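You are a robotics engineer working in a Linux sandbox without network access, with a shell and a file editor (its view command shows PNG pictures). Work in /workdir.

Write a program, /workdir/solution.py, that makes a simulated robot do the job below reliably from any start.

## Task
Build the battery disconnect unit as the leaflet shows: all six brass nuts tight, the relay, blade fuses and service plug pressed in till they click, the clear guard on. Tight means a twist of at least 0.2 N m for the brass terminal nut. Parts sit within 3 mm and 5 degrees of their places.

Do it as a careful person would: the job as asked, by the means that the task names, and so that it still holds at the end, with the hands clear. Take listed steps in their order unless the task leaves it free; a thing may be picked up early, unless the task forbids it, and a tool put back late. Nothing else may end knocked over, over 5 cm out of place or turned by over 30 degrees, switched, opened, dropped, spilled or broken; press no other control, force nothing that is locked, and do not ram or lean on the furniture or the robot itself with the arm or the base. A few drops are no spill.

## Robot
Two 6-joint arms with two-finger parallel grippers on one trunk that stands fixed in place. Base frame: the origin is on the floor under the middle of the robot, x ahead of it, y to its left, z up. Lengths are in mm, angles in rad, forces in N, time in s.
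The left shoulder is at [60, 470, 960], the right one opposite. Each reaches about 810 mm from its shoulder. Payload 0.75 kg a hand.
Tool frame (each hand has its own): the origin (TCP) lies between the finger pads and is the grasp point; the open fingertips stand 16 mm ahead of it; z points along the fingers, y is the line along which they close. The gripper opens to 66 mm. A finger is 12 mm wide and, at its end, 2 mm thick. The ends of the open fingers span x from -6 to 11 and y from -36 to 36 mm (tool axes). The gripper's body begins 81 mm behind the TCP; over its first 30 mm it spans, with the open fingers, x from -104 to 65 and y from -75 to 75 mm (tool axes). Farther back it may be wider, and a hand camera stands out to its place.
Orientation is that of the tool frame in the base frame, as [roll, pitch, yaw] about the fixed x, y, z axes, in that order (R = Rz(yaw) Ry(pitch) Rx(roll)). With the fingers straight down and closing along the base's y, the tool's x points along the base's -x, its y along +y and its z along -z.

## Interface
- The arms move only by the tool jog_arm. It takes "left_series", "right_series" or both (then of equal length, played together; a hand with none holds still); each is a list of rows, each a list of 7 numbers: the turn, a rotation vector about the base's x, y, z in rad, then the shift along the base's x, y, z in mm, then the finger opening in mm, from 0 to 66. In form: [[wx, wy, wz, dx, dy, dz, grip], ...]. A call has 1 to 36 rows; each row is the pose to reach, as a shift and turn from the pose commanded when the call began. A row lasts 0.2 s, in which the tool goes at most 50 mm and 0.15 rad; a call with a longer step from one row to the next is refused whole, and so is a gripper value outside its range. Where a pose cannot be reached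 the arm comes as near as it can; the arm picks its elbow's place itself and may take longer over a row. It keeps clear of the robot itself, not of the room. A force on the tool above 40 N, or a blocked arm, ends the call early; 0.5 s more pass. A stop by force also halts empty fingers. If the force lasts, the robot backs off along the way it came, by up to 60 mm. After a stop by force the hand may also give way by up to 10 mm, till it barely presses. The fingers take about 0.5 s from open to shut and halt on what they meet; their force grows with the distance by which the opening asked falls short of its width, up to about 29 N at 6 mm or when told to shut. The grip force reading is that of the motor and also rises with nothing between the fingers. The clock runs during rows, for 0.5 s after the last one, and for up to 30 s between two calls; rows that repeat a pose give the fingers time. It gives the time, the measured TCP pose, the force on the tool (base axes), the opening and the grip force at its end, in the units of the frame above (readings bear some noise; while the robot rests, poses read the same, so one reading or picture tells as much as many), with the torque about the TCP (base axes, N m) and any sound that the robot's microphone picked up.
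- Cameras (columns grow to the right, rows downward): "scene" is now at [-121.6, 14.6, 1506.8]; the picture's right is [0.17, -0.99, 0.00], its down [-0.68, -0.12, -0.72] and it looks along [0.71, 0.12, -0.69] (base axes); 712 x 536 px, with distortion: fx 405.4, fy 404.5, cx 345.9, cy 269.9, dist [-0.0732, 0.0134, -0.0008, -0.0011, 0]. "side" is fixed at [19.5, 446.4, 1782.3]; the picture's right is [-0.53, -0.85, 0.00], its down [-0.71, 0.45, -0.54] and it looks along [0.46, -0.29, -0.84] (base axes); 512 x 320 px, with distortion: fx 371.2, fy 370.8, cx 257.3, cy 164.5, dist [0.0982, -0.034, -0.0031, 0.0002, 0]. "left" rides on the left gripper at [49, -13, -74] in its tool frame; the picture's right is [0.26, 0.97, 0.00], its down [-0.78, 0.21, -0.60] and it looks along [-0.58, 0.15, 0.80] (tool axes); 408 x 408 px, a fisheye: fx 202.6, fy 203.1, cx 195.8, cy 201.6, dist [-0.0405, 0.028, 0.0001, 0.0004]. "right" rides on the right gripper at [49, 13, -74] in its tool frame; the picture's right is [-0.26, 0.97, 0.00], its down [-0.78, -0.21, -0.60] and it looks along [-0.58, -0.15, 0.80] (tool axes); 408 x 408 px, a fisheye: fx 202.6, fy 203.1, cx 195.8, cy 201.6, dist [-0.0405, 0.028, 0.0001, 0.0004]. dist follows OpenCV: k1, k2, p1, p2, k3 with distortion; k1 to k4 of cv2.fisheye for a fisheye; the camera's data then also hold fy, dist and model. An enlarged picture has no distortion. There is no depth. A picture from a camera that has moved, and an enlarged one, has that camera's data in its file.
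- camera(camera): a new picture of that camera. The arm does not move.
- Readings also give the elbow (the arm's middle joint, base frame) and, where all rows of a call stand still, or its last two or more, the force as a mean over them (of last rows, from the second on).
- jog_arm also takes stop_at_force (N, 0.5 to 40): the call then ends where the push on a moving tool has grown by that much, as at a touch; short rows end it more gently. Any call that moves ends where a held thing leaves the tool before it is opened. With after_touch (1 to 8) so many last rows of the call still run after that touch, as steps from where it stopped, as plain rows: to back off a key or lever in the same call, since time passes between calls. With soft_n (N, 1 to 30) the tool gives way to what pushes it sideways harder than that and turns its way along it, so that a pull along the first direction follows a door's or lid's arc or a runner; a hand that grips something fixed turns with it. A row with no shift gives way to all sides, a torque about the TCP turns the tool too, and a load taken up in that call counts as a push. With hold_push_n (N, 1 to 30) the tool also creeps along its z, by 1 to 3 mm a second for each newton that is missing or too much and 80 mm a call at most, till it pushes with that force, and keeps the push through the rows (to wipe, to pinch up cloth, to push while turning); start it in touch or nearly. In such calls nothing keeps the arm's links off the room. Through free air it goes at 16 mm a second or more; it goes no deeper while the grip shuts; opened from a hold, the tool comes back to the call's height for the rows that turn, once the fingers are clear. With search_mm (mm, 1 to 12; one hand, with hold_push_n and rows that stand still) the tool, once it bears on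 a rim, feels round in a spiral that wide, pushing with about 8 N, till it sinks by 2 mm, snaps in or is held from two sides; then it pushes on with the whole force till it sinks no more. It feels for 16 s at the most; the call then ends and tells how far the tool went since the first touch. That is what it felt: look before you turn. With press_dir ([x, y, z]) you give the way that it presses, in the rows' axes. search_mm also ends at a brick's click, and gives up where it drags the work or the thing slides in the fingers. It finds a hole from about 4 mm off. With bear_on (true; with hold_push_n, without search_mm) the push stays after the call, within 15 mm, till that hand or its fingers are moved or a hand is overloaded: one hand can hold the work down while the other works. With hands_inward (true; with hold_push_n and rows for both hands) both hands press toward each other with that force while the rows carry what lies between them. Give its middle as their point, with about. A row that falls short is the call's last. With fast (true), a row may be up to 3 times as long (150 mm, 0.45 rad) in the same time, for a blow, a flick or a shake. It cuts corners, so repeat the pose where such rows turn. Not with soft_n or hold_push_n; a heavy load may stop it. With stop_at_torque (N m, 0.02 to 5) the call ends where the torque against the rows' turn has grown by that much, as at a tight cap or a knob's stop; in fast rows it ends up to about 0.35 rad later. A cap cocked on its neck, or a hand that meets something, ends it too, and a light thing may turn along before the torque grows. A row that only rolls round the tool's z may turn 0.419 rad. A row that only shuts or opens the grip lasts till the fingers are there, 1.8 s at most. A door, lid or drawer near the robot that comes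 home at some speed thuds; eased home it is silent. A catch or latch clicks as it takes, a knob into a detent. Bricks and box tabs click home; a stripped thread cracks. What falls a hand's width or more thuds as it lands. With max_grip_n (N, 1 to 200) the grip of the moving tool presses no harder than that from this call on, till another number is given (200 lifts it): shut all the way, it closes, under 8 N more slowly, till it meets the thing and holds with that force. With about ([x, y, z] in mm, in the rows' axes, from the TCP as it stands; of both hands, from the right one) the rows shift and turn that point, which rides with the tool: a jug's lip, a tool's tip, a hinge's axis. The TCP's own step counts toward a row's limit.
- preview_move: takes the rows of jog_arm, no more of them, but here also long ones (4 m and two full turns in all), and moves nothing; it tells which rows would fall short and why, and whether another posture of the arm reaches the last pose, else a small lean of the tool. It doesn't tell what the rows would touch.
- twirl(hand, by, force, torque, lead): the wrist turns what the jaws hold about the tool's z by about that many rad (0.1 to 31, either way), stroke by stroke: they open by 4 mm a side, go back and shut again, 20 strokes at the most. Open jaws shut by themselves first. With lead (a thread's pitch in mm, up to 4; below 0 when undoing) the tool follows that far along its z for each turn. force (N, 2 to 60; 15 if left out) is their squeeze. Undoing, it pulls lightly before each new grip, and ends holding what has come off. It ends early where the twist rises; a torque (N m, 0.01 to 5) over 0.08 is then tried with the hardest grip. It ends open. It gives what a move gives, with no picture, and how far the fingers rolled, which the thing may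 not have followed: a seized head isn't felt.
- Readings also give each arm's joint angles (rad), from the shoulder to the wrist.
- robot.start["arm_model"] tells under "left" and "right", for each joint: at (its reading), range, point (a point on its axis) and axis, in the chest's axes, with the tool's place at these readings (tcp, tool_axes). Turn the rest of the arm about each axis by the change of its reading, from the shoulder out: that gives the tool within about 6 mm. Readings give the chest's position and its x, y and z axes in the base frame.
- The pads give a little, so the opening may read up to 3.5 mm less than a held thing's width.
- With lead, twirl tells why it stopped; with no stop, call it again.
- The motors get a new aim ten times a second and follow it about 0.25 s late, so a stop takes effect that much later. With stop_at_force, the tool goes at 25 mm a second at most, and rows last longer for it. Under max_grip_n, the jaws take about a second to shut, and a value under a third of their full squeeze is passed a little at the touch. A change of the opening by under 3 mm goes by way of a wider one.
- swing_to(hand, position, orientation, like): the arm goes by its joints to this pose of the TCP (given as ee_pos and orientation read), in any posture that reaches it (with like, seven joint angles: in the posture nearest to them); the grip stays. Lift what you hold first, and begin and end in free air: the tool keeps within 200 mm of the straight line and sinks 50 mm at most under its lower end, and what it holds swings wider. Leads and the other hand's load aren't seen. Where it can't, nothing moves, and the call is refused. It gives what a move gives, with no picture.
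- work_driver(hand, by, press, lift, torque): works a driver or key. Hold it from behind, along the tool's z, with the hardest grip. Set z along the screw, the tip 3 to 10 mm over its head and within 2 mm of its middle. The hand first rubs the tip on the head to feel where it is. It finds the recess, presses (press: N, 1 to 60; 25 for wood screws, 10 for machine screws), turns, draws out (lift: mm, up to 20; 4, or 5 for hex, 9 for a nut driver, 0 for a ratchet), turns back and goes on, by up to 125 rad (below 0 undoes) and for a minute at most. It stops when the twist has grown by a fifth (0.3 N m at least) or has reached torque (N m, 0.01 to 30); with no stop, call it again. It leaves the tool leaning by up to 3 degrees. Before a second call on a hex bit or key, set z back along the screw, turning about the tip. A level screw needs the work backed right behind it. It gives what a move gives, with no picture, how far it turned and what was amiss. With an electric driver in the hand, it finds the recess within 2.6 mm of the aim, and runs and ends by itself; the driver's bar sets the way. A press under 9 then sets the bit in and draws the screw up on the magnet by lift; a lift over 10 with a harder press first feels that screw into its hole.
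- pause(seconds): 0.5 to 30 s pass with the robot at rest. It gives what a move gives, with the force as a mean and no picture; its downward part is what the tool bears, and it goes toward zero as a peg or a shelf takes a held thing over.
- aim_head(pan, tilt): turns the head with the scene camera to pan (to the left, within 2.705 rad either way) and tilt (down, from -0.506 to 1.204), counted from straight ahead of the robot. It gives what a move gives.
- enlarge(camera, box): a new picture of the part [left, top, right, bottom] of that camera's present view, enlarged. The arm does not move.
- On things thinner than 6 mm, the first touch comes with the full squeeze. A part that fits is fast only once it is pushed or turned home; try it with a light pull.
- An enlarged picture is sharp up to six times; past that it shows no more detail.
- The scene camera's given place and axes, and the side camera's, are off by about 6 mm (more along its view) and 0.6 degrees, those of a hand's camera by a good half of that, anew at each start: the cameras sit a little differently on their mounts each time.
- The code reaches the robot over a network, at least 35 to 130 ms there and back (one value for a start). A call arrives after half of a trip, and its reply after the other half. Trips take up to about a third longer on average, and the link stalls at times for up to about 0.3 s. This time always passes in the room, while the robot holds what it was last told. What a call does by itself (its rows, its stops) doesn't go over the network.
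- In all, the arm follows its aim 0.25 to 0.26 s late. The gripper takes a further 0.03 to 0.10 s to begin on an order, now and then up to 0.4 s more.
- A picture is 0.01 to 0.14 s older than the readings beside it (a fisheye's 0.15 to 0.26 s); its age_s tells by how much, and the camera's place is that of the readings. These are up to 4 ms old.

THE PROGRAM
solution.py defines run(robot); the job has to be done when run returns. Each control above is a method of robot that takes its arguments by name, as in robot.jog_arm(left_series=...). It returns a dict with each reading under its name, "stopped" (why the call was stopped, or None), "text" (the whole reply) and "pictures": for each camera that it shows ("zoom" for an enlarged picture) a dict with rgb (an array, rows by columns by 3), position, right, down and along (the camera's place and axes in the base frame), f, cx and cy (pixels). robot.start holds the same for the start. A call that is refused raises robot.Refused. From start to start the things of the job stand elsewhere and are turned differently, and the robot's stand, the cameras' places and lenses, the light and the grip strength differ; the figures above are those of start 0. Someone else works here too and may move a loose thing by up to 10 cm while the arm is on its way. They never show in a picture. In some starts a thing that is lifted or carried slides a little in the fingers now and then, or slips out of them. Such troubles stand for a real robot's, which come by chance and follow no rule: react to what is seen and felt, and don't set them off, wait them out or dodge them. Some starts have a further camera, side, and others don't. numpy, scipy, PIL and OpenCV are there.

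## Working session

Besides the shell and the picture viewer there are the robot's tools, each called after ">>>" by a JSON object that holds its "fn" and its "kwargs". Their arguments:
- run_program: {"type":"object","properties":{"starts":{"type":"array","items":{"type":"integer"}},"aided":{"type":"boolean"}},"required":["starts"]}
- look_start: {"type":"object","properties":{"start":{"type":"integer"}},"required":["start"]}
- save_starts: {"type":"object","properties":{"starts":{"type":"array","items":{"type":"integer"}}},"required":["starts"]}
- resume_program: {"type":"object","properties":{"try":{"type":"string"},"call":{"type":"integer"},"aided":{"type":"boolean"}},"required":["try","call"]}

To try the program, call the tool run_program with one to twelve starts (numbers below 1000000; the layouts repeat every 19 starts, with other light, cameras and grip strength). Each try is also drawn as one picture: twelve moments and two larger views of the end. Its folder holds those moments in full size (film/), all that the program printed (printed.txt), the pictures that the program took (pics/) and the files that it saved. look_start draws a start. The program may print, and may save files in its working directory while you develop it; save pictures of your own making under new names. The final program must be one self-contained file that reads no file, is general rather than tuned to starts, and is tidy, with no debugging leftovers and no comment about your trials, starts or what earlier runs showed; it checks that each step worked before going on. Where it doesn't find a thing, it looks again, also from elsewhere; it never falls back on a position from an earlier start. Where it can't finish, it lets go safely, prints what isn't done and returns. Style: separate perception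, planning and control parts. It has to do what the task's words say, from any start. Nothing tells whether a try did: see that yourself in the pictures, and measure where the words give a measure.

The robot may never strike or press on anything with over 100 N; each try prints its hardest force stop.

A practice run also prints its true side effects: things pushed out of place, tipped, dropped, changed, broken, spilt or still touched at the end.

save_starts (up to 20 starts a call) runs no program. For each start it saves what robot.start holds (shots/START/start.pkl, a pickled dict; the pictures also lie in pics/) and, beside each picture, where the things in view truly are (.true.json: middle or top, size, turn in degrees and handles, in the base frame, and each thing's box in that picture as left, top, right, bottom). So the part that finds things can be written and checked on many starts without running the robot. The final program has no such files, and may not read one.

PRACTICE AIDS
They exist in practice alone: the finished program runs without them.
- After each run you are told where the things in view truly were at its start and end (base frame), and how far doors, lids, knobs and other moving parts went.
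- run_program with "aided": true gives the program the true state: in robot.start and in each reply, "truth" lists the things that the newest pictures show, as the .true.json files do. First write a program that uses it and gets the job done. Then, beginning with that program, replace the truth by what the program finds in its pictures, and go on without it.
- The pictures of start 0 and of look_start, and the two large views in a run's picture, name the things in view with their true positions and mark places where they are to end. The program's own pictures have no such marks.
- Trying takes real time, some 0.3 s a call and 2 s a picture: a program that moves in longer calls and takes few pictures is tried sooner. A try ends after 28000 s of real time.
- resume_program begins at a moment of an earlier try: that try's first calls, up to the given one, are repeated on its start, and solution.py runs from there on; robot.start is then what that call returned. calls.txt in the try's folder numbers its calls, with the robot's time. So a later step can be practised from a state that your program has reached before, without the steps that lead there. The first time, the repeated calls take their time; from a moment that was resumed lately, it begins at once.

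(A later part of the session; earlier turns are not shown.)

```bash
cd /workdir; cat src/g_control.py src/h_sight.py
```

```text
from b_kinematics import *  # build: drop
from c_fitting import *  # build: drop
from d_models import *  # build: drop
from collections import namedtuple  # build: import

# ----------------------------------------------------------------------------
# Control: moving a soft arm to where it truly is wanted
# ----------------------------------------------------------------------------

WIDEST = 66.0
MOST_ROWS = 36
BENT = 1.1      # with the elbow straighter than this, friction reads as a force near the stop's limit when the arm draws in


# grasp: the thing's pose in the tool frame; width: the opening's reading; origin: the thing's pose before it was taken.
Held = namedtuple("Held", "thing grasp width origin")


class Trouble(Exception):
    """A step did not go as planned."""


class Lost(Trouble):
    """A thing is not where it was believed to be."""

    def __init__(self, thing, how="is not where it was"):
        super().__init__(f"the {thing.kind.name} {how}")
        self.thing = thing


class Link:
    """The calls to the robot, and its latest readings."""

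    def __init__(self, robot):
        self.robot, self.readings, self.lenses = robot, robot.start, robot.start["pictures"]
        self.arms, self.sounds = [], []
        self.calls = 0  # build: drop

    def call(self, name, **arguments):
        self.calls += 1  # build: drop
        try:
            reply = getattr(self.robot, name)(**arguments)
        except self.robot.Refused as refusal:
            raise Trouble(f"the robot refused {name}: {refusal}") from None
        self.sounds += [reply["heard"]] if reply.get("heard") else []
        if reply.get("heard") or reply.get("stopped") and "torque grew" not in reply["stopped"]:  # build: drop
            print("   !", self.calls, name, reply.get("heard"), reply.get("stopped"))  # build: drop
        if "left_ee_pos" in reply:
            self.readings = reply
        return reply

    def shot(self, camera, bounds=None):
        if bounds is None:
            return self.call("camera", camera=camera)["pictures"][camera]
        return self.call("enlarge", camera=camera, box=[int(round(b)) for b in bounds])["pictures"]["zoom"]

    def tool(self, side):
        R = Rotation.from_euler("xyz", self.readings[side + "_orientation"]).as_matrix()
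        return make_pose(R, self.readings[side + "_ee_pos"])


class Arm:
    """One arm. A joint rests short of its command by its friction and load, so commands lead the joints' way by that much."""

    STIFFNESS = 1e3 * np.array([120.0, 165.0, 220.0, 100.0, 100.0, 100.0])        # N mm for each rad

    def __init__(self, link, side):
        self.link, self.side, self.chain = link, side, Chain(side)
        camera = inverse(link.tool(side)) @ Picture.stated_pose(link.lenses[side])
        self.model = Calibration(self.chain, camera)
        self.command = None
        self.way = np.ones(6)      # +1 or -1: the way in which each joint last moved
        self.opening = WIDEST
        self.held = None
        link.arms.append(self)

    def joints(self):
        return self.chain.solve(self.link.tool(self.side))

    def pose(self):
        return self.model.pose(self.joints())

    def eye(self):
        return self.pose() @ self.model.mount()

    def bodies(self, q=None, opening=None):
        """The upper arm, the forearm, the palm and the two fingers."""
        upper, fore, tool = self.model.links(self.joints() if q is None else q)
        return [Body(UPPER_ARM_SHAPE, upper), Body(FOREARM_SHAPE, fore)] + hand_bodies(self.side, tool, self.width() if opening is None else opening)

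    def width(self):
        return self.link.readings[self.side + "_gripper_width"]

    def force(self):
        return np.array(self.link.readings[self.side + "_ft_force"])

    def give(self, q, force, torque=(0, 0, 0)):
        """How far the joints give way when the tool exerts this force (N) and torque (N mm)."""
        return self.chain.jacobian(q).T @ np.r_[force, torque] / self.STIFFNESS

    def lead(self, q, way):
        upper, fore, tool = self.chain.links(q)
        out = np.array([math.cos(q[0]), self.chain.sign * math.sin(q[0]), 0])
        wrist, forearm, hand = (fore[:3, 3] - upper[:3, 3]) @ out / 100, FOREARM * fore[:3, 2] @ out / 100, WRIST_TO_TOOL * tool[:3, 2] @ out / 100
        sag = np.array([0, 0.55 - 5.37 * wrist, -1.9 - 1.74 * (forearm + 0.3 * hand), 0, -hand, 0])
        friction = np.array([2.4, 7.4 + 2.69 * wrist, 7.2, 2.5, 3.6, 2.8])
        load = self.give(q, UP * (self.held.thing.kind.weight if self.held else 0))
        return 1e-3 * (sag + way * friction) + load + 0.45 * way * np.abs(load)

    def resync(self):
        """Makes the commanded pose known, as it is neither at the start nor after a stop of either arm."""
        self.command = self.joints() + self.lead(self.joints(), 0)
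        T = self.chain.pose(self.command)
        self.link.call("swing_to", hand=self.side, position=T[:3, 3].tolist(),
                       orientation=Rotation.from_matrix(T[:3, :3]).as_euler("xyz").tolist())

    def send(self, commands, opening=None, **options):
        """Commands these joint angles, a row each; a step that is too long for a row is cut up. Tells why it was stopped, if it was."""
        self.opening = self.opening if opening is None else float(np.clip(opening, 0, WIDEST))
        steps = [self.command]
        for command in np.clip(commands, JOINT_RANGE[:, 0] + 0.005, JOINT_RANGE[:, 1] - 0.005):
            step = self.chain.jacobian((steps[-1] + command) / 2) @ (command - steps[-1])
            count = int(max(norm(step[:3]) / 44, norm(step[3:]) / (0.138 if norm((command - steps[-1])[:5]) > 1e-9 else 0.41))) + 1
            steps += list(np.linspace(steps[-1], command, count + 1)[1:])
        return play({self: steps[1:]}, **options)

    def rows(self, commands):
        origin = self.chain.pose(self.command)
        return [np.roll(difference(self.chain.pose(q), origin), 3).tolist() + [self.opening] for q in commands]

    def mind_held(self, stop):
        """After a call: keeps track of the thing in the hand."""
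        thing = self.held.thing
        thing.pose = self.pose() @ self.held.grasp
        if self.width() < self.held.width - 4 or stop and f"({self.side} hand): the held thing left" in stop:
            self.held = None
            raise Lost(thing, f"slipped from the {self.side} hand")

    def commands_for(self, targets):
        """The commands under which the joints pass through these angles."""
        commands, farthest = [], self.joints()
        for target in targets:
            moves = ((target - farthest) * self.way > 0) | (np.abs(target - farthest) > 0.0015)
            self.way = np.where(moves, np.where(target > farthest, 1.0, -1.0), self.way)
            farthest = np.where(moves, target, farthest)
            commands.append(target + self.lead(target, self.way))
        return np.array(commands)

    def follow(self, targets, opening=None, **options):
        """Passes through these joint angles, a row each, and comes to rest. Tells why it was stopped, if it was."""
        return self.send(self.commands_for(list(targets) + [targets[-1]]), opening, **options)

    def paced(self, waypoints, speed):
        """Joint angles, one set for each row, along waypoints at up to speed (mm/s), with a soft start and end."""
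        points = np.array([self.joints()] + list(waypoints))
        steps = [self.chain.jacobian((a + b) / 2) @ (b - a) for a, b in zip(points, points[1:])]
        speeds = np.minimum(speed, 25 + 350 * np.maximum(0, (points[1:, 2] + points[:-1, 2]) / 2 - 0.82))
        time = np.r_[0, np.cumsum([max(norm(s[:3]), 300 * norm(s[3:]), 1e-6) for s in steps] / speeds)]
        count = int(time[-1] / 0.2) + 2
        pace = np.minimum(1, np.minimum(np.arange(count) + 1, np.arange(count)[::-1] + 1) / 2)
        return list(np.array([np.interp(np.cumsum(pace) / pace.sum() * time[-1], time, column) for column in points.T]).T)

    def glide(self, waypoints, speed=190.0, opening=None):
        """Goes through joint waypoints in free air. Friction alone may stop a stretched arm, which then goes on more slowly."""
        waypoints = np.array(waypoints)
        for attempt in range(7):
            stop = self.follow(self.paced(waypoints, speed), opening)
            if not stop:
                return self.confirm(self.model.pose(waypoints[-1]), 12.0)
            if attempt > 1 and self.joints()[2] > BENT + 0.3:
                break
            waypoints, speed = waypoints[np.abs(waypoints - self.joints()).sum(1).argmin():], 20 if attempt % 2 else 10
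            if attempt and self.joints()[2] < BENT + 0.15 and waypoints[:, 2].max() > self.joints()[2] + 0.05:
                self._bend_elbow()
                waypoints = waypoints[np.argmax(np.r_[waypoints[:-1, 2] > self.joints()[2], True]):]
        raise Trouble(f"the {self.side} arm was stopped: {stop}")

    def _bend_elbow(self):
        """Lifts by the shoulder while the elbow opens, then bends the elbow while the shoulder sinks: so their friction cancels in the reading."""
        for step in ((-0.19, -0.05), (0.03, 0.25)):
            if self.follow(np.linspace(self.joints(), self.joints() + (0, *step, 0, -sum(step), 0), 8)[1:]):
                break

    def line(self, *poses):
        """Joint waypoints along straight lines from where the tool is through poses."""
        waypoints, last = [], self.pose()
        for T in poses:
            step = difference(T, last)
            count = int(max(norm(step[:3]) / 5, norm(step[3:]) / 0.05)) + 1
            waypoints += [nudge(last, step * (k + 1) / count) for k in range(count)]
            last = T
        return list(self.model.solve(np.array(waypoints)))

    def approach(self, T, start):
        """Comes to T along the fingers, from so far back. Each command lands with an error of its own, so after a bad one it comes again."""
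        aim = T
        for back in (start, 12, 12):
            self.glide(self.line(aim @ shift(z=-back), aim), 40)
            miss = difference(T, self.pose())
            if norm(miss[:3]) < 2.4:
                break
            aim = nudge(aim, 0.5 * miss)
        self.confirm(T, 5.0)

    def near(self, T, within):
        return norm(difference(T, self.pose())[:3]) < within

    def confirm(self, T, within):
        if not self.near(T, within):
            raise Trouble(f"the {self.side} hand did not get to where it was sent")

    def press(self, T, force):
        """Goes on to the pose T, and bears down there with this force."""
        commands = list(self.commands_for(self.paced(self.line(T), 15)))
        push = self.give(self.model.solve(T), -force * UP)
        return self.send(commands + [commands[-1] + share * push for share in np.r_[np.linspace(0, 1, int(force / 2.5) + 2)[1:], 1]])

    def ease(self, q=None):
        """Takes the push off the joints, so that they stay where they are, or creep toward q."""
        q = self.joints() if q is None else q
        self.send([q + self.lead(q, 0)])

    def grip(self, opening, **options):
        """Moves only the fingers."""
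        self.send([self.command], opening, **options)


def play(commands, **options):
    """Sends each arm its joint commands, as many for one as for the other. Tells why they were stopped, if they were."""
    link = next(iter(commands)).link
    for first in range(0, max(map(len, commands.values())), MOST_ROWS):
        batches = {arm: steps[first:first + MOST_ROWS] for arm, steps in commands.items()}
        stop = link.call("jog_arm", **{arm.side + "_series": arm.rows(batch) for arm, batch in batches.items()}, **options)["stopped"]
        for arm, batch in batches.items():
            arm.command = batch[-1]
        for arm in link.arms if stop else ():
            arm.resync()
        for arm in (arm for arm in batches if arm.held):
            arm.mind_held(stop)
        if stop:
            return stop
    return None
from f_world import *  # build: drop
from g_control import *  # build: drop

# ----------------------------------------------------------------------------
# Perception: taking pictures and measuring in them
# ----------------------------------------------------------------------------

HEAD_AIM = dict(pan=0.0, tilt=0.85)
SURVEYED = np.array(list(itertools.product((235, 880), (-690, 690), (740, 800))), float)


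class Eyes:
    """The head's camera, which stays as it is aimed, and the cameras of the hands."""

    def __init__(self, link, world, arms):
        self.link, self.world, self.arms = link, world, arms
        self.head = None

    def robot(self):
        return [body for arm in self.arms for body in arm.bodies()]

    def scene(self):
        return self.world.bodies() + self.world.furniture + self.robot()

    def survey(self):
        """One sharp picture of the whole bench."""
        if self.head is None:
            self.link.call("aim_head", **HEAD_AIM)
        wide = self.link.shot("scene")
        self.head = self.head or Frame(Picture.stated_pose(wide))
        picture = Picture(wide, self.head)
        pixels = np.clip(picture.project(SURVEYED), 0, picture.size)
        tile = np.round(picture.size / 5.5)
        starts = [np.linspace(a, b - t, int((b - a - t) / (t - 12)) + 2) for a, b, t in zip(pixels.min(0), pixels.max(0), tile)]
        tiles = [self.link.shot("scene", (u, v, u + tile[0], v + tile[1])) for v in starts[1] for u in starts[0]]
        return Picture(stitched(tiles, wide), self.head)

    def _close_up(self, camera, frame, points, margin):
        lens = Picture(self.link.lenses[camera], frame)
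        pixels = np.clip(lens.project((points[:, None] + margin * np.vstack([np.eye(3), -np.eye(3)])).reshape(-1, 3)), 0, lens.size)
        size = lens.size * np.clip((np.ptp(pixels, axis=0) / lens.size).max(), 1 / 6, 1)
        if size[0] > 0.55 * lens.size[0]:
            return Picture(self.link.shot(camera), frame)
        low = np.clip((pixels.min(0) + pixels.max(0) - size) / 2, 0, lens.size - size)
        return Picture(self.link.shot(camera, np.r_[low, low + size]), frame)

    def from_head(self, points, margin=10.0):
        return self._close_up("scene", self.head, points, margin)

    def from_hand(self, arm, points=None, margin=5.0, frame=None):
        """The hand's picture of these points, or its whole picture."""
        frame = frame or Frame(arm.eye())
        return Picture(self.link.shot(arm.side), frame) if points is None else self._close_up(arm.side, frame, points, margin)

    def take_bearings(self, arm):
        """Finds where the hand's camera is from the chassis and the mats, and corrects the arm's model. Tells whether it could."""
        q, frame = arm.joints(), Frame(arm.eye())
        doubt = arm.model.doubt(q)
        frame.belief, frame.weight = frame.pose.copy(), np.linalg.inv(2 * doubt)
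        wide, marks = self.from_hand(arm, frame=frame), [self.world.chassis] + self.world.trays
        pairs, scene = [(wide, body) for body in marks], self.scene()
        if np.trace(doubt[3:, 3:]) > DEG ** 2:
            for step in (3, 2):
                Fit(pairs, [frame], scene, 400).run((step,), search=True)
        Fit(pairs, [frame], scene, 600).run((2, 1))
        close = self.from_hand(arm, apply(self.world.chassis.pose, [(-60, -75, 30), (60, -75, 30), (0, 36, 60)]), frame=frame)
        frame.expect(3, DEG)
        fit = Fit(pairs + [(close, self.world.chassis)], [frame], scene, 900).run((1, 1))
        quality, count = fit.quality(self.world.chassis)
        self.last = fit, quality, count  # build: drop
        if quality > 0.3 and count > 100:
            arm.model.learn(q, frame.pose, frame.covariance)
            return True
        return False

    def share_seen(self, frame, body, points=None):
        """The share of a body, or of some points, that nothing else hides from a camera."""
        points = apply(body.pose, body.shape.skin(body.shape.radius / 4)) if points is None else points
        sight = points - frame.pose[:3, 3]
        far = cast_rays([other for other in self.scene() if other is not body], frame.pose[:3, 3], unit(sight))[0]
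        return float(np.mean(far > np.linalg.norm(sight, axis=1) - 3))

    def inspect(self, thing, arm):
        """Measures anew where a loose thing lies, from a hand and from the head. Tells whether it is still about there."""
        others, kind = [body for body in self.scene() if body is not thing], thing.kind
        pictures, search = [], None
        if self.share_seen(self.head, thing) > 0.5:
            pictures.append(self.from_head(thing.corners(), 15))
            plain = apply(thing.pose, kind.plain.skin(kind.plain.radius / 6))
            if self.share_seen(self.head, thing, plain) > 0.6 and not self.world.over_chassis(thing):
                search = self.world.search_at(self.world.coloured(pictures[0], others), kind, pictures[0].project(plain.mean(0)))
        near = self.from_hand(arm, thing.corners(), 10)
        sought = self.world.candidates(self.world.coloured(near, others), kind, others, (thing.middle(), 22))
        merit, seen = self.world.best_of(kind, [thing.pose] + [found.pose for _, found in sought[:1]], pictures + [near], others, search)
        self.note(seen.debug[2], f"inspect {kind.name} {merit:.2f}")  # build: drop
        if merit < (0.1 if search else 0.18):
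            return False
        alike = [seen.pose, seen.pose @ QUARTER_TURN] if kind is RELAY and seen.pose[2, 2] > 0.7 else [seen.pose]
        thing.pose = kind.nearest(min(alike, key=lambda T: kind.off(T, thing.pose)[1]), thing.pose)
        return True

    def _with_head(self, thing, points, pictures):
        """Adds the head's picture of these points if enough of the thing shows. Gives the frames that are then free."""
        if self.share_seen(self.head, thing) < 0.25:
            return []
        pictures.append(self.from_head(points, 15))
        pictures[-1].frame = Frame(self.head.pose).expect(0.7, 0.01 * DEG)
        return [pictures[-1].frame]

    def _refit(self, thing, arm, guesses, spread, turn, axes=np.eye(3)):
        """Fits a thing near each of the guessed poses, give or take spread and turn, or more if need be. Keeps the best, and tells how well it fits."""
        corners = np.vstack([apply(T, thing.shape.hull) for T in guesses])
        pictures, fits = [self.from_hand(arm, corners, 8)], []
        frames = self._with_head(thing, corners, pictures)
        for leeway in (0, 1, 3):
            for guess in guesses if leeway < 3 or max(fits)[1] < 0.36 else ():
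                for frame in frames:
                    frame.pose = frame.belief.copy()
                thing.pose = guess
                for searching, steps in ((leeway > 0, (0.5 + 0.5 * leeway, 0.5)), (False, (0.4, 0.2))):
                    thing.expect(np.multiply(spread, leeway if searching else 1), turn * (leeway if searching else 1), axes=axes)
                    fit = Fit([(picture, thing) for picture in pictures], [thing] + frames, self.scene(), 400).run(steps, searching, thing.middle())
                strain, quality = difference(thing.pose, guess), fit.quality()[0]
                fits.append((quality - min(0.15, 0.01 * strain @ thing.weight @ strain), quality, len(fits), thing.pose))
                thing.debug = fit if max(fits) is fits[-1] else thing.debug  # build: drop
        _, quality, _, thing.pose = max(fits)
        self.note(thing.debug, f"refit {thing.kind.name} {max(fits)[2]}")  # build: drop
        return quality

    def see_held(self, arm, others=()):
        """Measures how the thing lies in the hand: about as believed, or in one of the other grasps. Tells whether it is there."""
        thing, tool = arm.held.thing, arm.pose()
        quality = self._refit(thing, arm, [tool @ grasp for grasp in (arm.held.grasp, *others)], (2, 1, 2), np.array([2, 4, 2]) * DEG, tool[:3, :3])
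        print("   held q %.2f" % quality, difference(inverse(tool) @ thing.pose, arm.held.grasp) * [1, 1, 1, 57, 57, 57])  # build: drop
        arm.held = arm.held._replace(grasp=inverse(tool) @ thing.pose)
        return quality > 0.25

    def see_left(self, arm, thing):
        """Measures where a thing lies that the hand has just let go of. Tells whether it is about where it was left."""
        before = thing.pose  # build: drop
        quality = self._refit(thing, arm, [thing.pose], 2.0, 3 * DEG)
        print("   left q %.2f" % quality, difference(thing.pose, before) * [1, 1, 1, 57, 57, 57])  # build: drop
        return quality > 0.25

    def see_seat(self, arm, sights):
        """Measures the held thing and the chassis together, round these points. Gives the chassis' pose as the arm's model sees it."""
        thing, tool, frame = arm.held.thing, arm.pose(), Frame(arm.eye())
        pictures = [self.from_hand(arm, point[None], 22, frame) for point in sights if self.share_seen(frame, thing, point + 12 * np.vstack([np.eye(3), -np.eye(3)])) > 0.3]
        pictures.append(self.from_hand(arm, frame=frame))
        chassis = Thing(CHASSIS, self.world.chassis.pose).expect(1.0, 0.2 * DEG)
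        thing.expect((0.7, 0.4, 0.7), np.array([0.7, 1.5, 0.7]) * DEG, axes=tool[:3, :3])
        free = [thing, chassis] + self._with_head(thing, sights, pictures)
        scene = [chassis if body is self.world.chassis else body for body in self.scene()]
        fit = Fit(list(itertools.product(pictures, (thing, chassis))), free, scene, 400)
        fit.run((0.5, 0.25, 0.2), at=thing.middle())
        self.note(fit, f"seat {thing.kind.name}")  # build: drop
        arm.held = arm.held._replace(grasp=inverse(tool) @ thing.pose)
        return chassis.pose

    def see_chassis(self, spread=2.0):
        """Measures anew, from the head, where the chassis stands."""
        chassis = Thing(CHASSIS, self.world.chassis.pose)
        picture = self.from_head(chassis.corners(), 3 * spread)
        scene = [chassis if body is self.world.chassis else body for body in self.scene()]
        for searching, size in ((True, spread), (False, 1.0)):
            chassis.expect((size, size, 0.02), (1e-5, 1e-5, 0.5 * size * DEG))
            fit = Fit([(picture, chassis)], [chassis], scene, 1200).run((max(1, size / 2), 0.6), searching, chassis.middle())
        self.note(fit, "chassis")  # build: drop
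        print("   chassis q %.2f" % fit.quality()[0], (difference(chassis.pose, self.world.chassis.pose) * [1, 1, 1, 57, 57, 57])[[0, 1, 5]])  # build: drop
        if fit.quality()[0] > 0.25:
            self.world.move_chassis(chassis.pose)
        return fit.quality()[0] > 0.25

    def see_at(self, kind, pose):
        """A thing of this kind that the head sees at about this pose, by its edges and its colours; or None."""
        thing = Thing(kind, pose).expect((1, 1, 4), 2 * DEG)
        picture = self.from_head(thing.corners(), 60)
        quality = Fit([(picture, thing)], [thing], self.scene() + [thing], 250).run((1.5, 0.8, 0.3), True, thing.middle()).quality()[0]
        return thing if quality > 0.3 and quality + self.world.evidence(self.world.coloured(picture, []), thing) > 0.6 else None

    def take_stock(self):
        """Surveys the bench: forgets the loose things that are gone from their spots, and seeks all that are missing."""
        picture, held = self.survey(), [arm.held.thing for arm in self.arms if arm.held]
        for thing in [thing for thing in self.world.things if not thing.place and thing not in held]:
            others = [body for body in self.scene() if body is not thing]
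            if self.share_seen(self.head, thing) > 0.5 and not self.world.shows(picture, thing, others):
                print("   gone:", thing.kind.name)  # build: drop
                self.world.forget(thing)
        self.world.find(picture, PARTS, self.robot())
        __import__("rig").keep_scene(picture, self)  # build: drop

    def note(self, fit, text):  # build: drop
        import rig  # build: drop
        rig.show(fit, text)  # build: drop
```

```bash
cd /workdir; cat src/f_world.py
```

```text
from e_search import *  # build: drop

# ----------------------------------------------------------------------------
# Perception: what stands where on the bench
# ----------------------------------------------------------------------------
# The bench's frame lies midway between the two mats: x to the right, y to the back.

USUAL_BENCH_Z = 740.0
TRAY_X = (-305.0, 305.0)
BENCH_X, BENCH_Y = (-610.0, 600.0), (-214.0, 350.0)
LEAFLET = Shape([box((-212, 212), (y, y + 9), (1.73 * (y - 168), 1.73 * (y - 159)), "white", edges=False) for y in range(168, 330, 8)])
TUB = Shape([box((595, 900), (60, 400), (0, 130), "white", edges=False)])
DECK = Shape([box((0, 208), (-780, 780), (0, 892), "clear", edges=False)])      # the robot's own, in the base frame, with the berth that the arms give it


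def stitched(tiles, wide):
    """One picture out of enlarged parts of the picture wide, each brought to its brightness."""
    f = float(np.median([t["f"] for t in tiles]))
    corners = np.array([(np.array([(0, 0), t["rgb"].shape[1::-1]]) - (t["cx"], t["cy"])) * f / t["f"] for t in tiles])
    low, size = corners[:, 0].min(0), (corners[:, 1].max(0) - corners[:, 0].min(0)).astype(int)
    rgb, whole = np.zeros((size[1], size[0], 3), np.uint16), Picture(wide)
    for tile in tiles:
        part = Picture(tile)
        grid = np.stack(np.meshgrid(*(np.linspace(10, n - 10, 30) for n in part.size)), -1)
        there = whole.project(part.pose[:3, 3] + 1000 * part.rays(grid)).reshape(grid.shape)
        gain = np.median((whole.sample(there) + 1) / (part.sample(grid, 4) + 1), (0, 1))
        scale = f / tile["f"]
        warp = np.c_[np.eye(2) * scale, -low - 0.5 - part.centre * scale]
        cv2.warpAffine(np.maximum(part.rgb * gain, 1).astype(np.uint16), warp, tuple(size), dst=rgb,
                       flags=cv2.INTER_CUBIC, borderMode=cv2.BORDER_TRANSPARENT)
    return dict(tiles[0], rgb=rgb, f=f, fy=f * tiles[0].get("fy", tiles[0]["f"]) / tiles[0]["f"], cx=-low[0], cy=-low[1])


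class World:
    """The bench and the things on it."""

    def __init__(self):
        self.bench_z = USUAL_BENCH_Z
        self.head = self.bench = self.chassis = None
        self.trays, self.furniture, self.things, self.ghosts = [], [], [], []

    def bodies(self, without=()):
        return [b for b in [self.chassis, *self.trays, *self.things] if b is not None and b not in without]

    def move_chassis(self, pose):
        for thing in self.things:
            if thing.place:
                thing.pose = pose @ inverse(self.chassis.pose) @ thing.pose
        self.chassis.pose = pose

    def of_kind(self, kind):
        return [thing for thing in self.things if thing.kind is kind]

    def ground(self, points):
        """The height of the bench, a mat or the chassis' plate under each point."""
        z = np.full(points.shape[:-1], self.bench_z)
        for body, height in [(tray, MAT) for tray in self.trays] + [(self.chassis, FLOOR)] * (self.chassis is not None):
            local = apply(inverse(body.pose), points)[..., :2]
            z[(np.abs(local) < body.shape.bounds[1, :2]).all(-1)] = self.bench_z + height
        return z

    def over_chassis(self, thing, margin=0.0):
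        return (np.abs(apply(inverse(self.chassis.pose), thing.middle())[:2]) < CHASSIS.shape.bounds[1, :2] + margin).all()

    def on_bench(self, points, margin=0.0):
        x, y = np.moveaxis(apply(inverse(self.bench), points)[..., :2], -1, 0)
        return (x > BENCH_X[0] + margin) & (x < BENCH_X[1] - margin) & (y > BENCH_Y[0] + margin) & (y < BENCH_Y[1] - margin)

    def lowered(self, shape, T, ray):
        """The pose slid along ray till the shape rests on the ground."""
        points = apply(T, shape.points)
        return shift(*ray * (points[:, 2] - self.ground(points)).min() / max(-ray[2], 0.2)) @ T

    def lay_out(self, picture):
        """Finds the chassis and the mats in the head's picture, and corrects the camera's pose so that they lie level."""
        self.head, colouring = picture.frame, Colouring(picture, self.bench_z)
        x, y, _ = np.moveaxis(colouring.level(self.bench_z, 4), -1, 0)
        logs = colouring.logs[::4, ::4][(x > 380) & (x < 650) & (np.abs(y) < 560) & colouring.valid[::4, ::4]]
        light = logs.mean(1)
        colouring.balance(np.median(logs[(light > np.percentile(light, 78)) & (light < np.percentile(light, 92))], 0))
        self.bench = self._find_mats(colouring)
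        self.trays = [Thing(kind, self.bench @ shift(x)) for kind, x in zip(TRAYS, TRAY_X)]
        found = self.candidates(colouring, CHASSIS)
        if not found:
            return None
        self.chassis = found[0][1].expect((3, 3, 25), (1.0 * DEG, 1.0 * DEG, 2 * DEG))
        Fit([(picture, self.chassis)], [self.chassis], [self.chassis], 1500).run((4, 2, 1), search=True)
        seen = self.chassis.pose
        level = make_pose(rot_z(yaw_of(seen)), seen[:3, 3])
        picture.frame.pose = level @ inverse(seen) @ picture.frame.pose
        self.chassis.pose, self.bench_z = level, level[2, 3]
        self.bench = self._find_mats(colouring)
        for tray, x in zip(self.trays, TRAY_X):
            tray.pose = self.bench @ shift(x)
            Fit([(picture, tray)], [tray.expect((5, 5, 0.5), (1e-3, 1e-3, 1.5 * DEG))], self.bodies(), 800).run((6, 3, 2), search=True)
        bodies = [body.expect((2, 2, 0.02), (1e-5, 1e-5, DEG), make_pose(rot_z(yaw_of(body.pose)), [*body.pose[:2, 3], self.bench_z]))
                  for body in self.bodies()]
        Fit([(picture, body) for body in bodies], [picture.frame.expect(2, 0.2 * DEG)] + bodies, bodies, 2000).run((2, 1))
        left, right = (tray.pose[:3, 3] for tray in self.trays)
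        self.bench = make_pose(rot_z(math.atan2(*(right - left)[1::-1])), (left + right) / 2)
        self.furniture = [Body(LEAFLET, self.bench), Body(TUB, self.bench), Body(DECK, np.eye(4))]
        return self.chassis

    def _find_mats(self, colouring):
        """The bench's frame: where two dark rectangles lie in light surroundings."""
        cell, best = 4.0, (-np.inf, None)
        u, v = np.meshgrid(np.arange(-470, 471, cell), np.arange(-190, 191, cell))
        beyond = np.maximum(np.abs(np.abs(u) - TRAY_X[1]) - 140, np.abs(v) - 165)
        kernel = (((beyond < 0) & (beyond > -20)) * 1.0 - ((beyond > 0) & (beyond < 20))).astype(np.float32)
        dark = np.clip(-colouring.light / 0.4, 0, 1) * 2 - 1
        dark = (dark * colouring.valid * (colouring.saturation < 0.12)).astype(np.float32)
        x, y = np.meshgrid(np.arange(-720, 721, cell), np.arange(-400, 401, cell))
        for yaw in np.arange(-110, -69, 2) * DEG:
            T = make_pose(rot_z(yaw), (530, 0, self.bench_z))
            cells = colouring.picture.project(apply(T, np.stack([x, y, np.full_like(x, MAT)], -1))) / colouring.stride
            match = cv2.matchTemplate(cv2.remap(dark, cells.astype(np.float32), None, cv2.INTER_LINEAR), kernel, cv2.TM_CCORR)
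            row, column = np.unravel_index(match.argmax(), match.shape)
            if match.max() > best[0]:
                best = match.max(), T @ shift(x[row, column] - u[0, 0], y[row, column] - v[0, 0])
        return best[1]

    def coloured(self, picture, others):
        """The picture's colouring, balanced where the bench or a mat should show, with what others account for set aside."""
        colouring = Colouring(picture, self.bench_z)
        some = np.s_[::5, ::5]
        ground, logs = colouring.level(self.bench_z, 5).reshape(-1, 3), colouring.logs[some].reshape(-1, 3)
        eye = picture.pose[:3, 3]
        _, material, index = cast_rays(self.bodies() + self.furniture + others, eye, unit(ground - eye))
        mat = material == MATERIAL["mat"]
        plain = (mat | (index < 0) & self.on_bench(ground, 10)) & colouring.valid[some].ravel()
        logs = (logs + 0.5 * mat[:, None])[plain] if plain.sum() > 20 else logs
        colouring.balance(np.median(logs, 0) + np.percentile(logs.mean(1), 60) - np.median(logs.mean(1)))
        for body in others:
            colouring.claim(body)
        return colouring

    def candidates(self, colouring, kind, others=(), near=None):
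        """Likely things of a kind in the picture, as (merit, thing), the best first. near: (point, distance) to which the search keeps."""
        lifted = colouring.level(near[0][2] if near else self.bench_z + MAT + kind.plain.middle[2], 4)
        x, y = np.moveaxis(apply(inverse(self.bench), lifted)[..., :2], -1, 0)
        allowed = self.on_bench(lifted, -15) & ((np.abs(x) > 214) | (y < 165))
        if near:
            allowed &= np.linalg.norm(lifted - near[0], axis=-1) < near[1] + kind.plain.radius / 2
        allowed = cv2.resize(allowed.astype(np.uint8), colouring.valid.shape[::-1], interpolation=cv2.INTER_NEAREST) > 0
        found = []
        for seed in colouring.seeds(kind, allowed, 3 if near else 2 * kind.count + 8):
            for floor_z in self.floors(colouring.picture, kind, seed)[:None if near else 1]:
                search = Search(colouring, kind, seed, floor_z)
                poses = search.run(1 + kind.level, UPRIGHT)
                poses += [] if kind.level else search.run(2, ON_FACE + ON_SIDE) + search.run(3, UPRIGHT + ON_FACE + ON_SIDE + [rot_x(math.pi)], True)
                guesses = [T for T, mean in poses if mean > 0.15 or kind is CHASSIS]
                if guesses:
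                    found.append(self.best_of(kind, guesses, [colouring.picture], list(others), search))
        return sorted(found, key=lambda f: -f[0])

    def floors(self, picture, kind, pixel):
        """The heights at which a thing seen at a pixel may rest: on the ground, or on what stands on the chassis."""
        if kind is CHASSIS:
            return [self.bench_z]
        under = lambda z: self.ground(picture.on_level(pixel, z + 15))[0]
        return [under(self.bench_z)] + [z for z in self.bench_z + np.arange(FLOOR + 15, 80, 15) if under(z) > self.bench_z + MAT]

    def search_at(self, colouring, kind, pixel):
        return Search(colouring, kind, pixel, self.floors(colouring.picture, kind, pixel)[0])

    def best_of(self, kind, guesses, pictures, others, search=None):
        """Fits each guess, the best one's look-alikes, and the nearest poses of rest. Gives the merit of the best, and it as a thing."""
        judge = functools.partial(self._judge, kind, pictures, others, search)
        tried = [judge(T) for T in guesses]
        _, merit, best = max(tried, key=lambda t: t[0])
        if (merit > 0.08 or self._by_hand(pictures, best.pose)) and not kind.level:
            tried += [judge(T) for T in kind.look_alikes(best.pose)]
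            for _, _, thing in sorted(tried, key=lambda t: -t[0])[:2]:
                R = thing.pose[:3, :3]
                axis = R[:, np.abs(R[2]).argmax()]
                if abs(axis[2]) > math.cos(28 * DEG):
                    tried.append(judge(turned_about(thing.pose, rotation_between(axis * np.sign(axis[2]), UP), thing.middle()), True))
        return max(tried, key=lambda t: t[0])[1:]

    @staticmethod
    def _by_hand(pictures, T):
        return norm(pictures[-1].pose[:3, 3] - T[:3, 3]) < 450

    def _judge(self, kind, pictures, others, search, start, resting=False):
        """Fits a guess to the pictures' edges. Gives its rank among other guesses, its merit, and the thing."""
        thing, fit, by_hand = Thing(kind, start), None, self._by_hand(pictures, start)
        grounded = kind is not CHASSIS and (resting or not by_hand)
        tilt, yaw = (2 * DEG, 3 * DEG) if kind.level else (1.5 * DEG if resting else 10 * DEG, 10 * DEG)
        for searching, steps in ((True, (1.8, 0.9) if kind.level or by_hand else (0.9,)), (False, (0.6, 0.25) if by_hand else (0.9, 0.3))):
            ray = unit(thing.middle() - (pictures[-1] if grounded else self.head).pose[:3, 3])
            if grounded:
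                thing.pose = self.lowered(kind.shape, thing.pose, ray)
            thing.expect((4, 4, 0.5 if grounded and by_hand else 4), (tilt, tilt, yaw), make_pose(start[:3, :3], thing.pose[:3, 3]) if resting else None)
            thing.weight[:3, :3] -= np.outer(ray, ray) * (1 / 4 ** 2 - 1 / 10 ** 2) * (not grounded)
            fit = Fit([(picture, thing) for picture in pictures], [thing], others + [thing], 250).run(steps, searching, thing.middle())
        if grounded and not by_hand:
            thing.pose = self.lowered(kind.shape, thing.pose, ray)
        quality = np.mean([share for share, count in (fit.quality(picture=picture) for picture in pictures) if count > 10] or [0])
        mean, area = search.mean_evidence(thing.pose) if search else (0.6, 1)
        merit = quality * min(1, quality / 0.35) ** 2 * max(mean, 0) * self._plausible(thing)
        odds = (1.15 if resting else 1) * (1 if self._stays(thing, others) else 0.6)
        if by_hand:
            odds *= fit.quality(picture=pictures[-1])[1] ** 0.7     # the more edges it accounts for, the better
        elif thing.pose[2, 2] < -0.6 and kind is not MAIN_FUSE:
            odds *= 0.55
        thing.debug = quality, mean, fit  # build: drop
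        return quality * merit * area ** 0.5 * odds, merit, thing

    def _stays(self, thing, others):
        """Whether a thing would stay as it lies: on a broad side, or against something."""
        up = np.abs(thing.pose[2, :3])
        if up[0] < 0.2 if thing.kind is MAIN_FUSE else (up[0] if thing.kind in BLADE_FUSES else up.max()) > 0.975:
            return True
        points = apply(thing.pose, thing.shape.skin(4.0))
        points = points[points[:, 2] > self.ground(points) + 4]
        return any(body.shape.gap(apply(inverse(body.pose), points), 3).min(initial=3) < 2.5 for body in others)

    def _plausible(self, thing):
        """Near 1 round the kit; less toward the back of the bench, and for a thing that would stick in the leaflet."""
        x, y, _ = apply(inverse(self.bench), thing.corners()).T
        sunk = max(0, (y - LEAFLET.bounds[0, 1] - 8)[np.abs(x) < 205].max(initial=0)) * (thing.kind is not GUARD)
        return math.exp(-0.5 * (max(0, y.mean() - 230) / 70) ** 2 - 0.5 * (sunk / 8) ** 2)

    def shows(self, picture, thing, others):
        """Whether the picture shows a thing where it is believed to be."""
        seen = Thing(thing.kind, thing.pose).expect(1.5, 2 * DEG)
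        quality = Fit([(picture, seen)], [seen], others + [seen], 250).run((1.2, 0.6, 0.3), at=seen.middle()).quality()[0]
        print("   shows", thing.kind.name, "%.2f" % quality) if quality < 0.45 else None  # build: drop
        return quality > 0.25

    def evidence(self, colouring, thing):
        pixel = colouring.picture.project(apply(thing.pose, thing.kind.plain.middle))
        return self.search_at(colouring, thing.kind, pixel).mean_evidence(thing.pose)[0]

    def forget(self, thing):
        """Drops a thing that is not where it was believed to be. Its like at that spot is trusted less from now on."""
        self.things.remove(thing)
        self.ghosts.append(thing)

    def find(self, picture, kinds, others=(), near=None):
        """Seeks the things of these kinds that are missing, and adds those that it finds."""
        known = self.bodies() + list(others)
        colouring, found = self.coloured(picture, known), []
        for least in (0.3, 0.2, 0.12):
            for kind in (kind for kind in kinds if len(self.of_kind(kind)) < kind.count):
                for merit, thing in self.candidates(colouring, kind, known, near):
                    merit *= 0.55 ** sum(ghost.kind is kind and norm(ghost.middle() - thing.middle()) < 10 for ghost in self.ghosts)
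                    found += [(merit, max(0.1, self.evidence(colouring, thing)), thing)] if merit > 0.12 else []
            for merit, evidence, thing in sorted(found, key=lambda c: -c[0] * c[2].shape.radius ** 0.5):
                if len(self.of_kind(thing.kind)) < thing.kind.count and merit * self.evidence(colouring, thing) / evidence > least:
                    self.things.append(thing)
                    known.append(thing)
                    colouring.claim(thing)
                    thing.round = least  # build: drop
```

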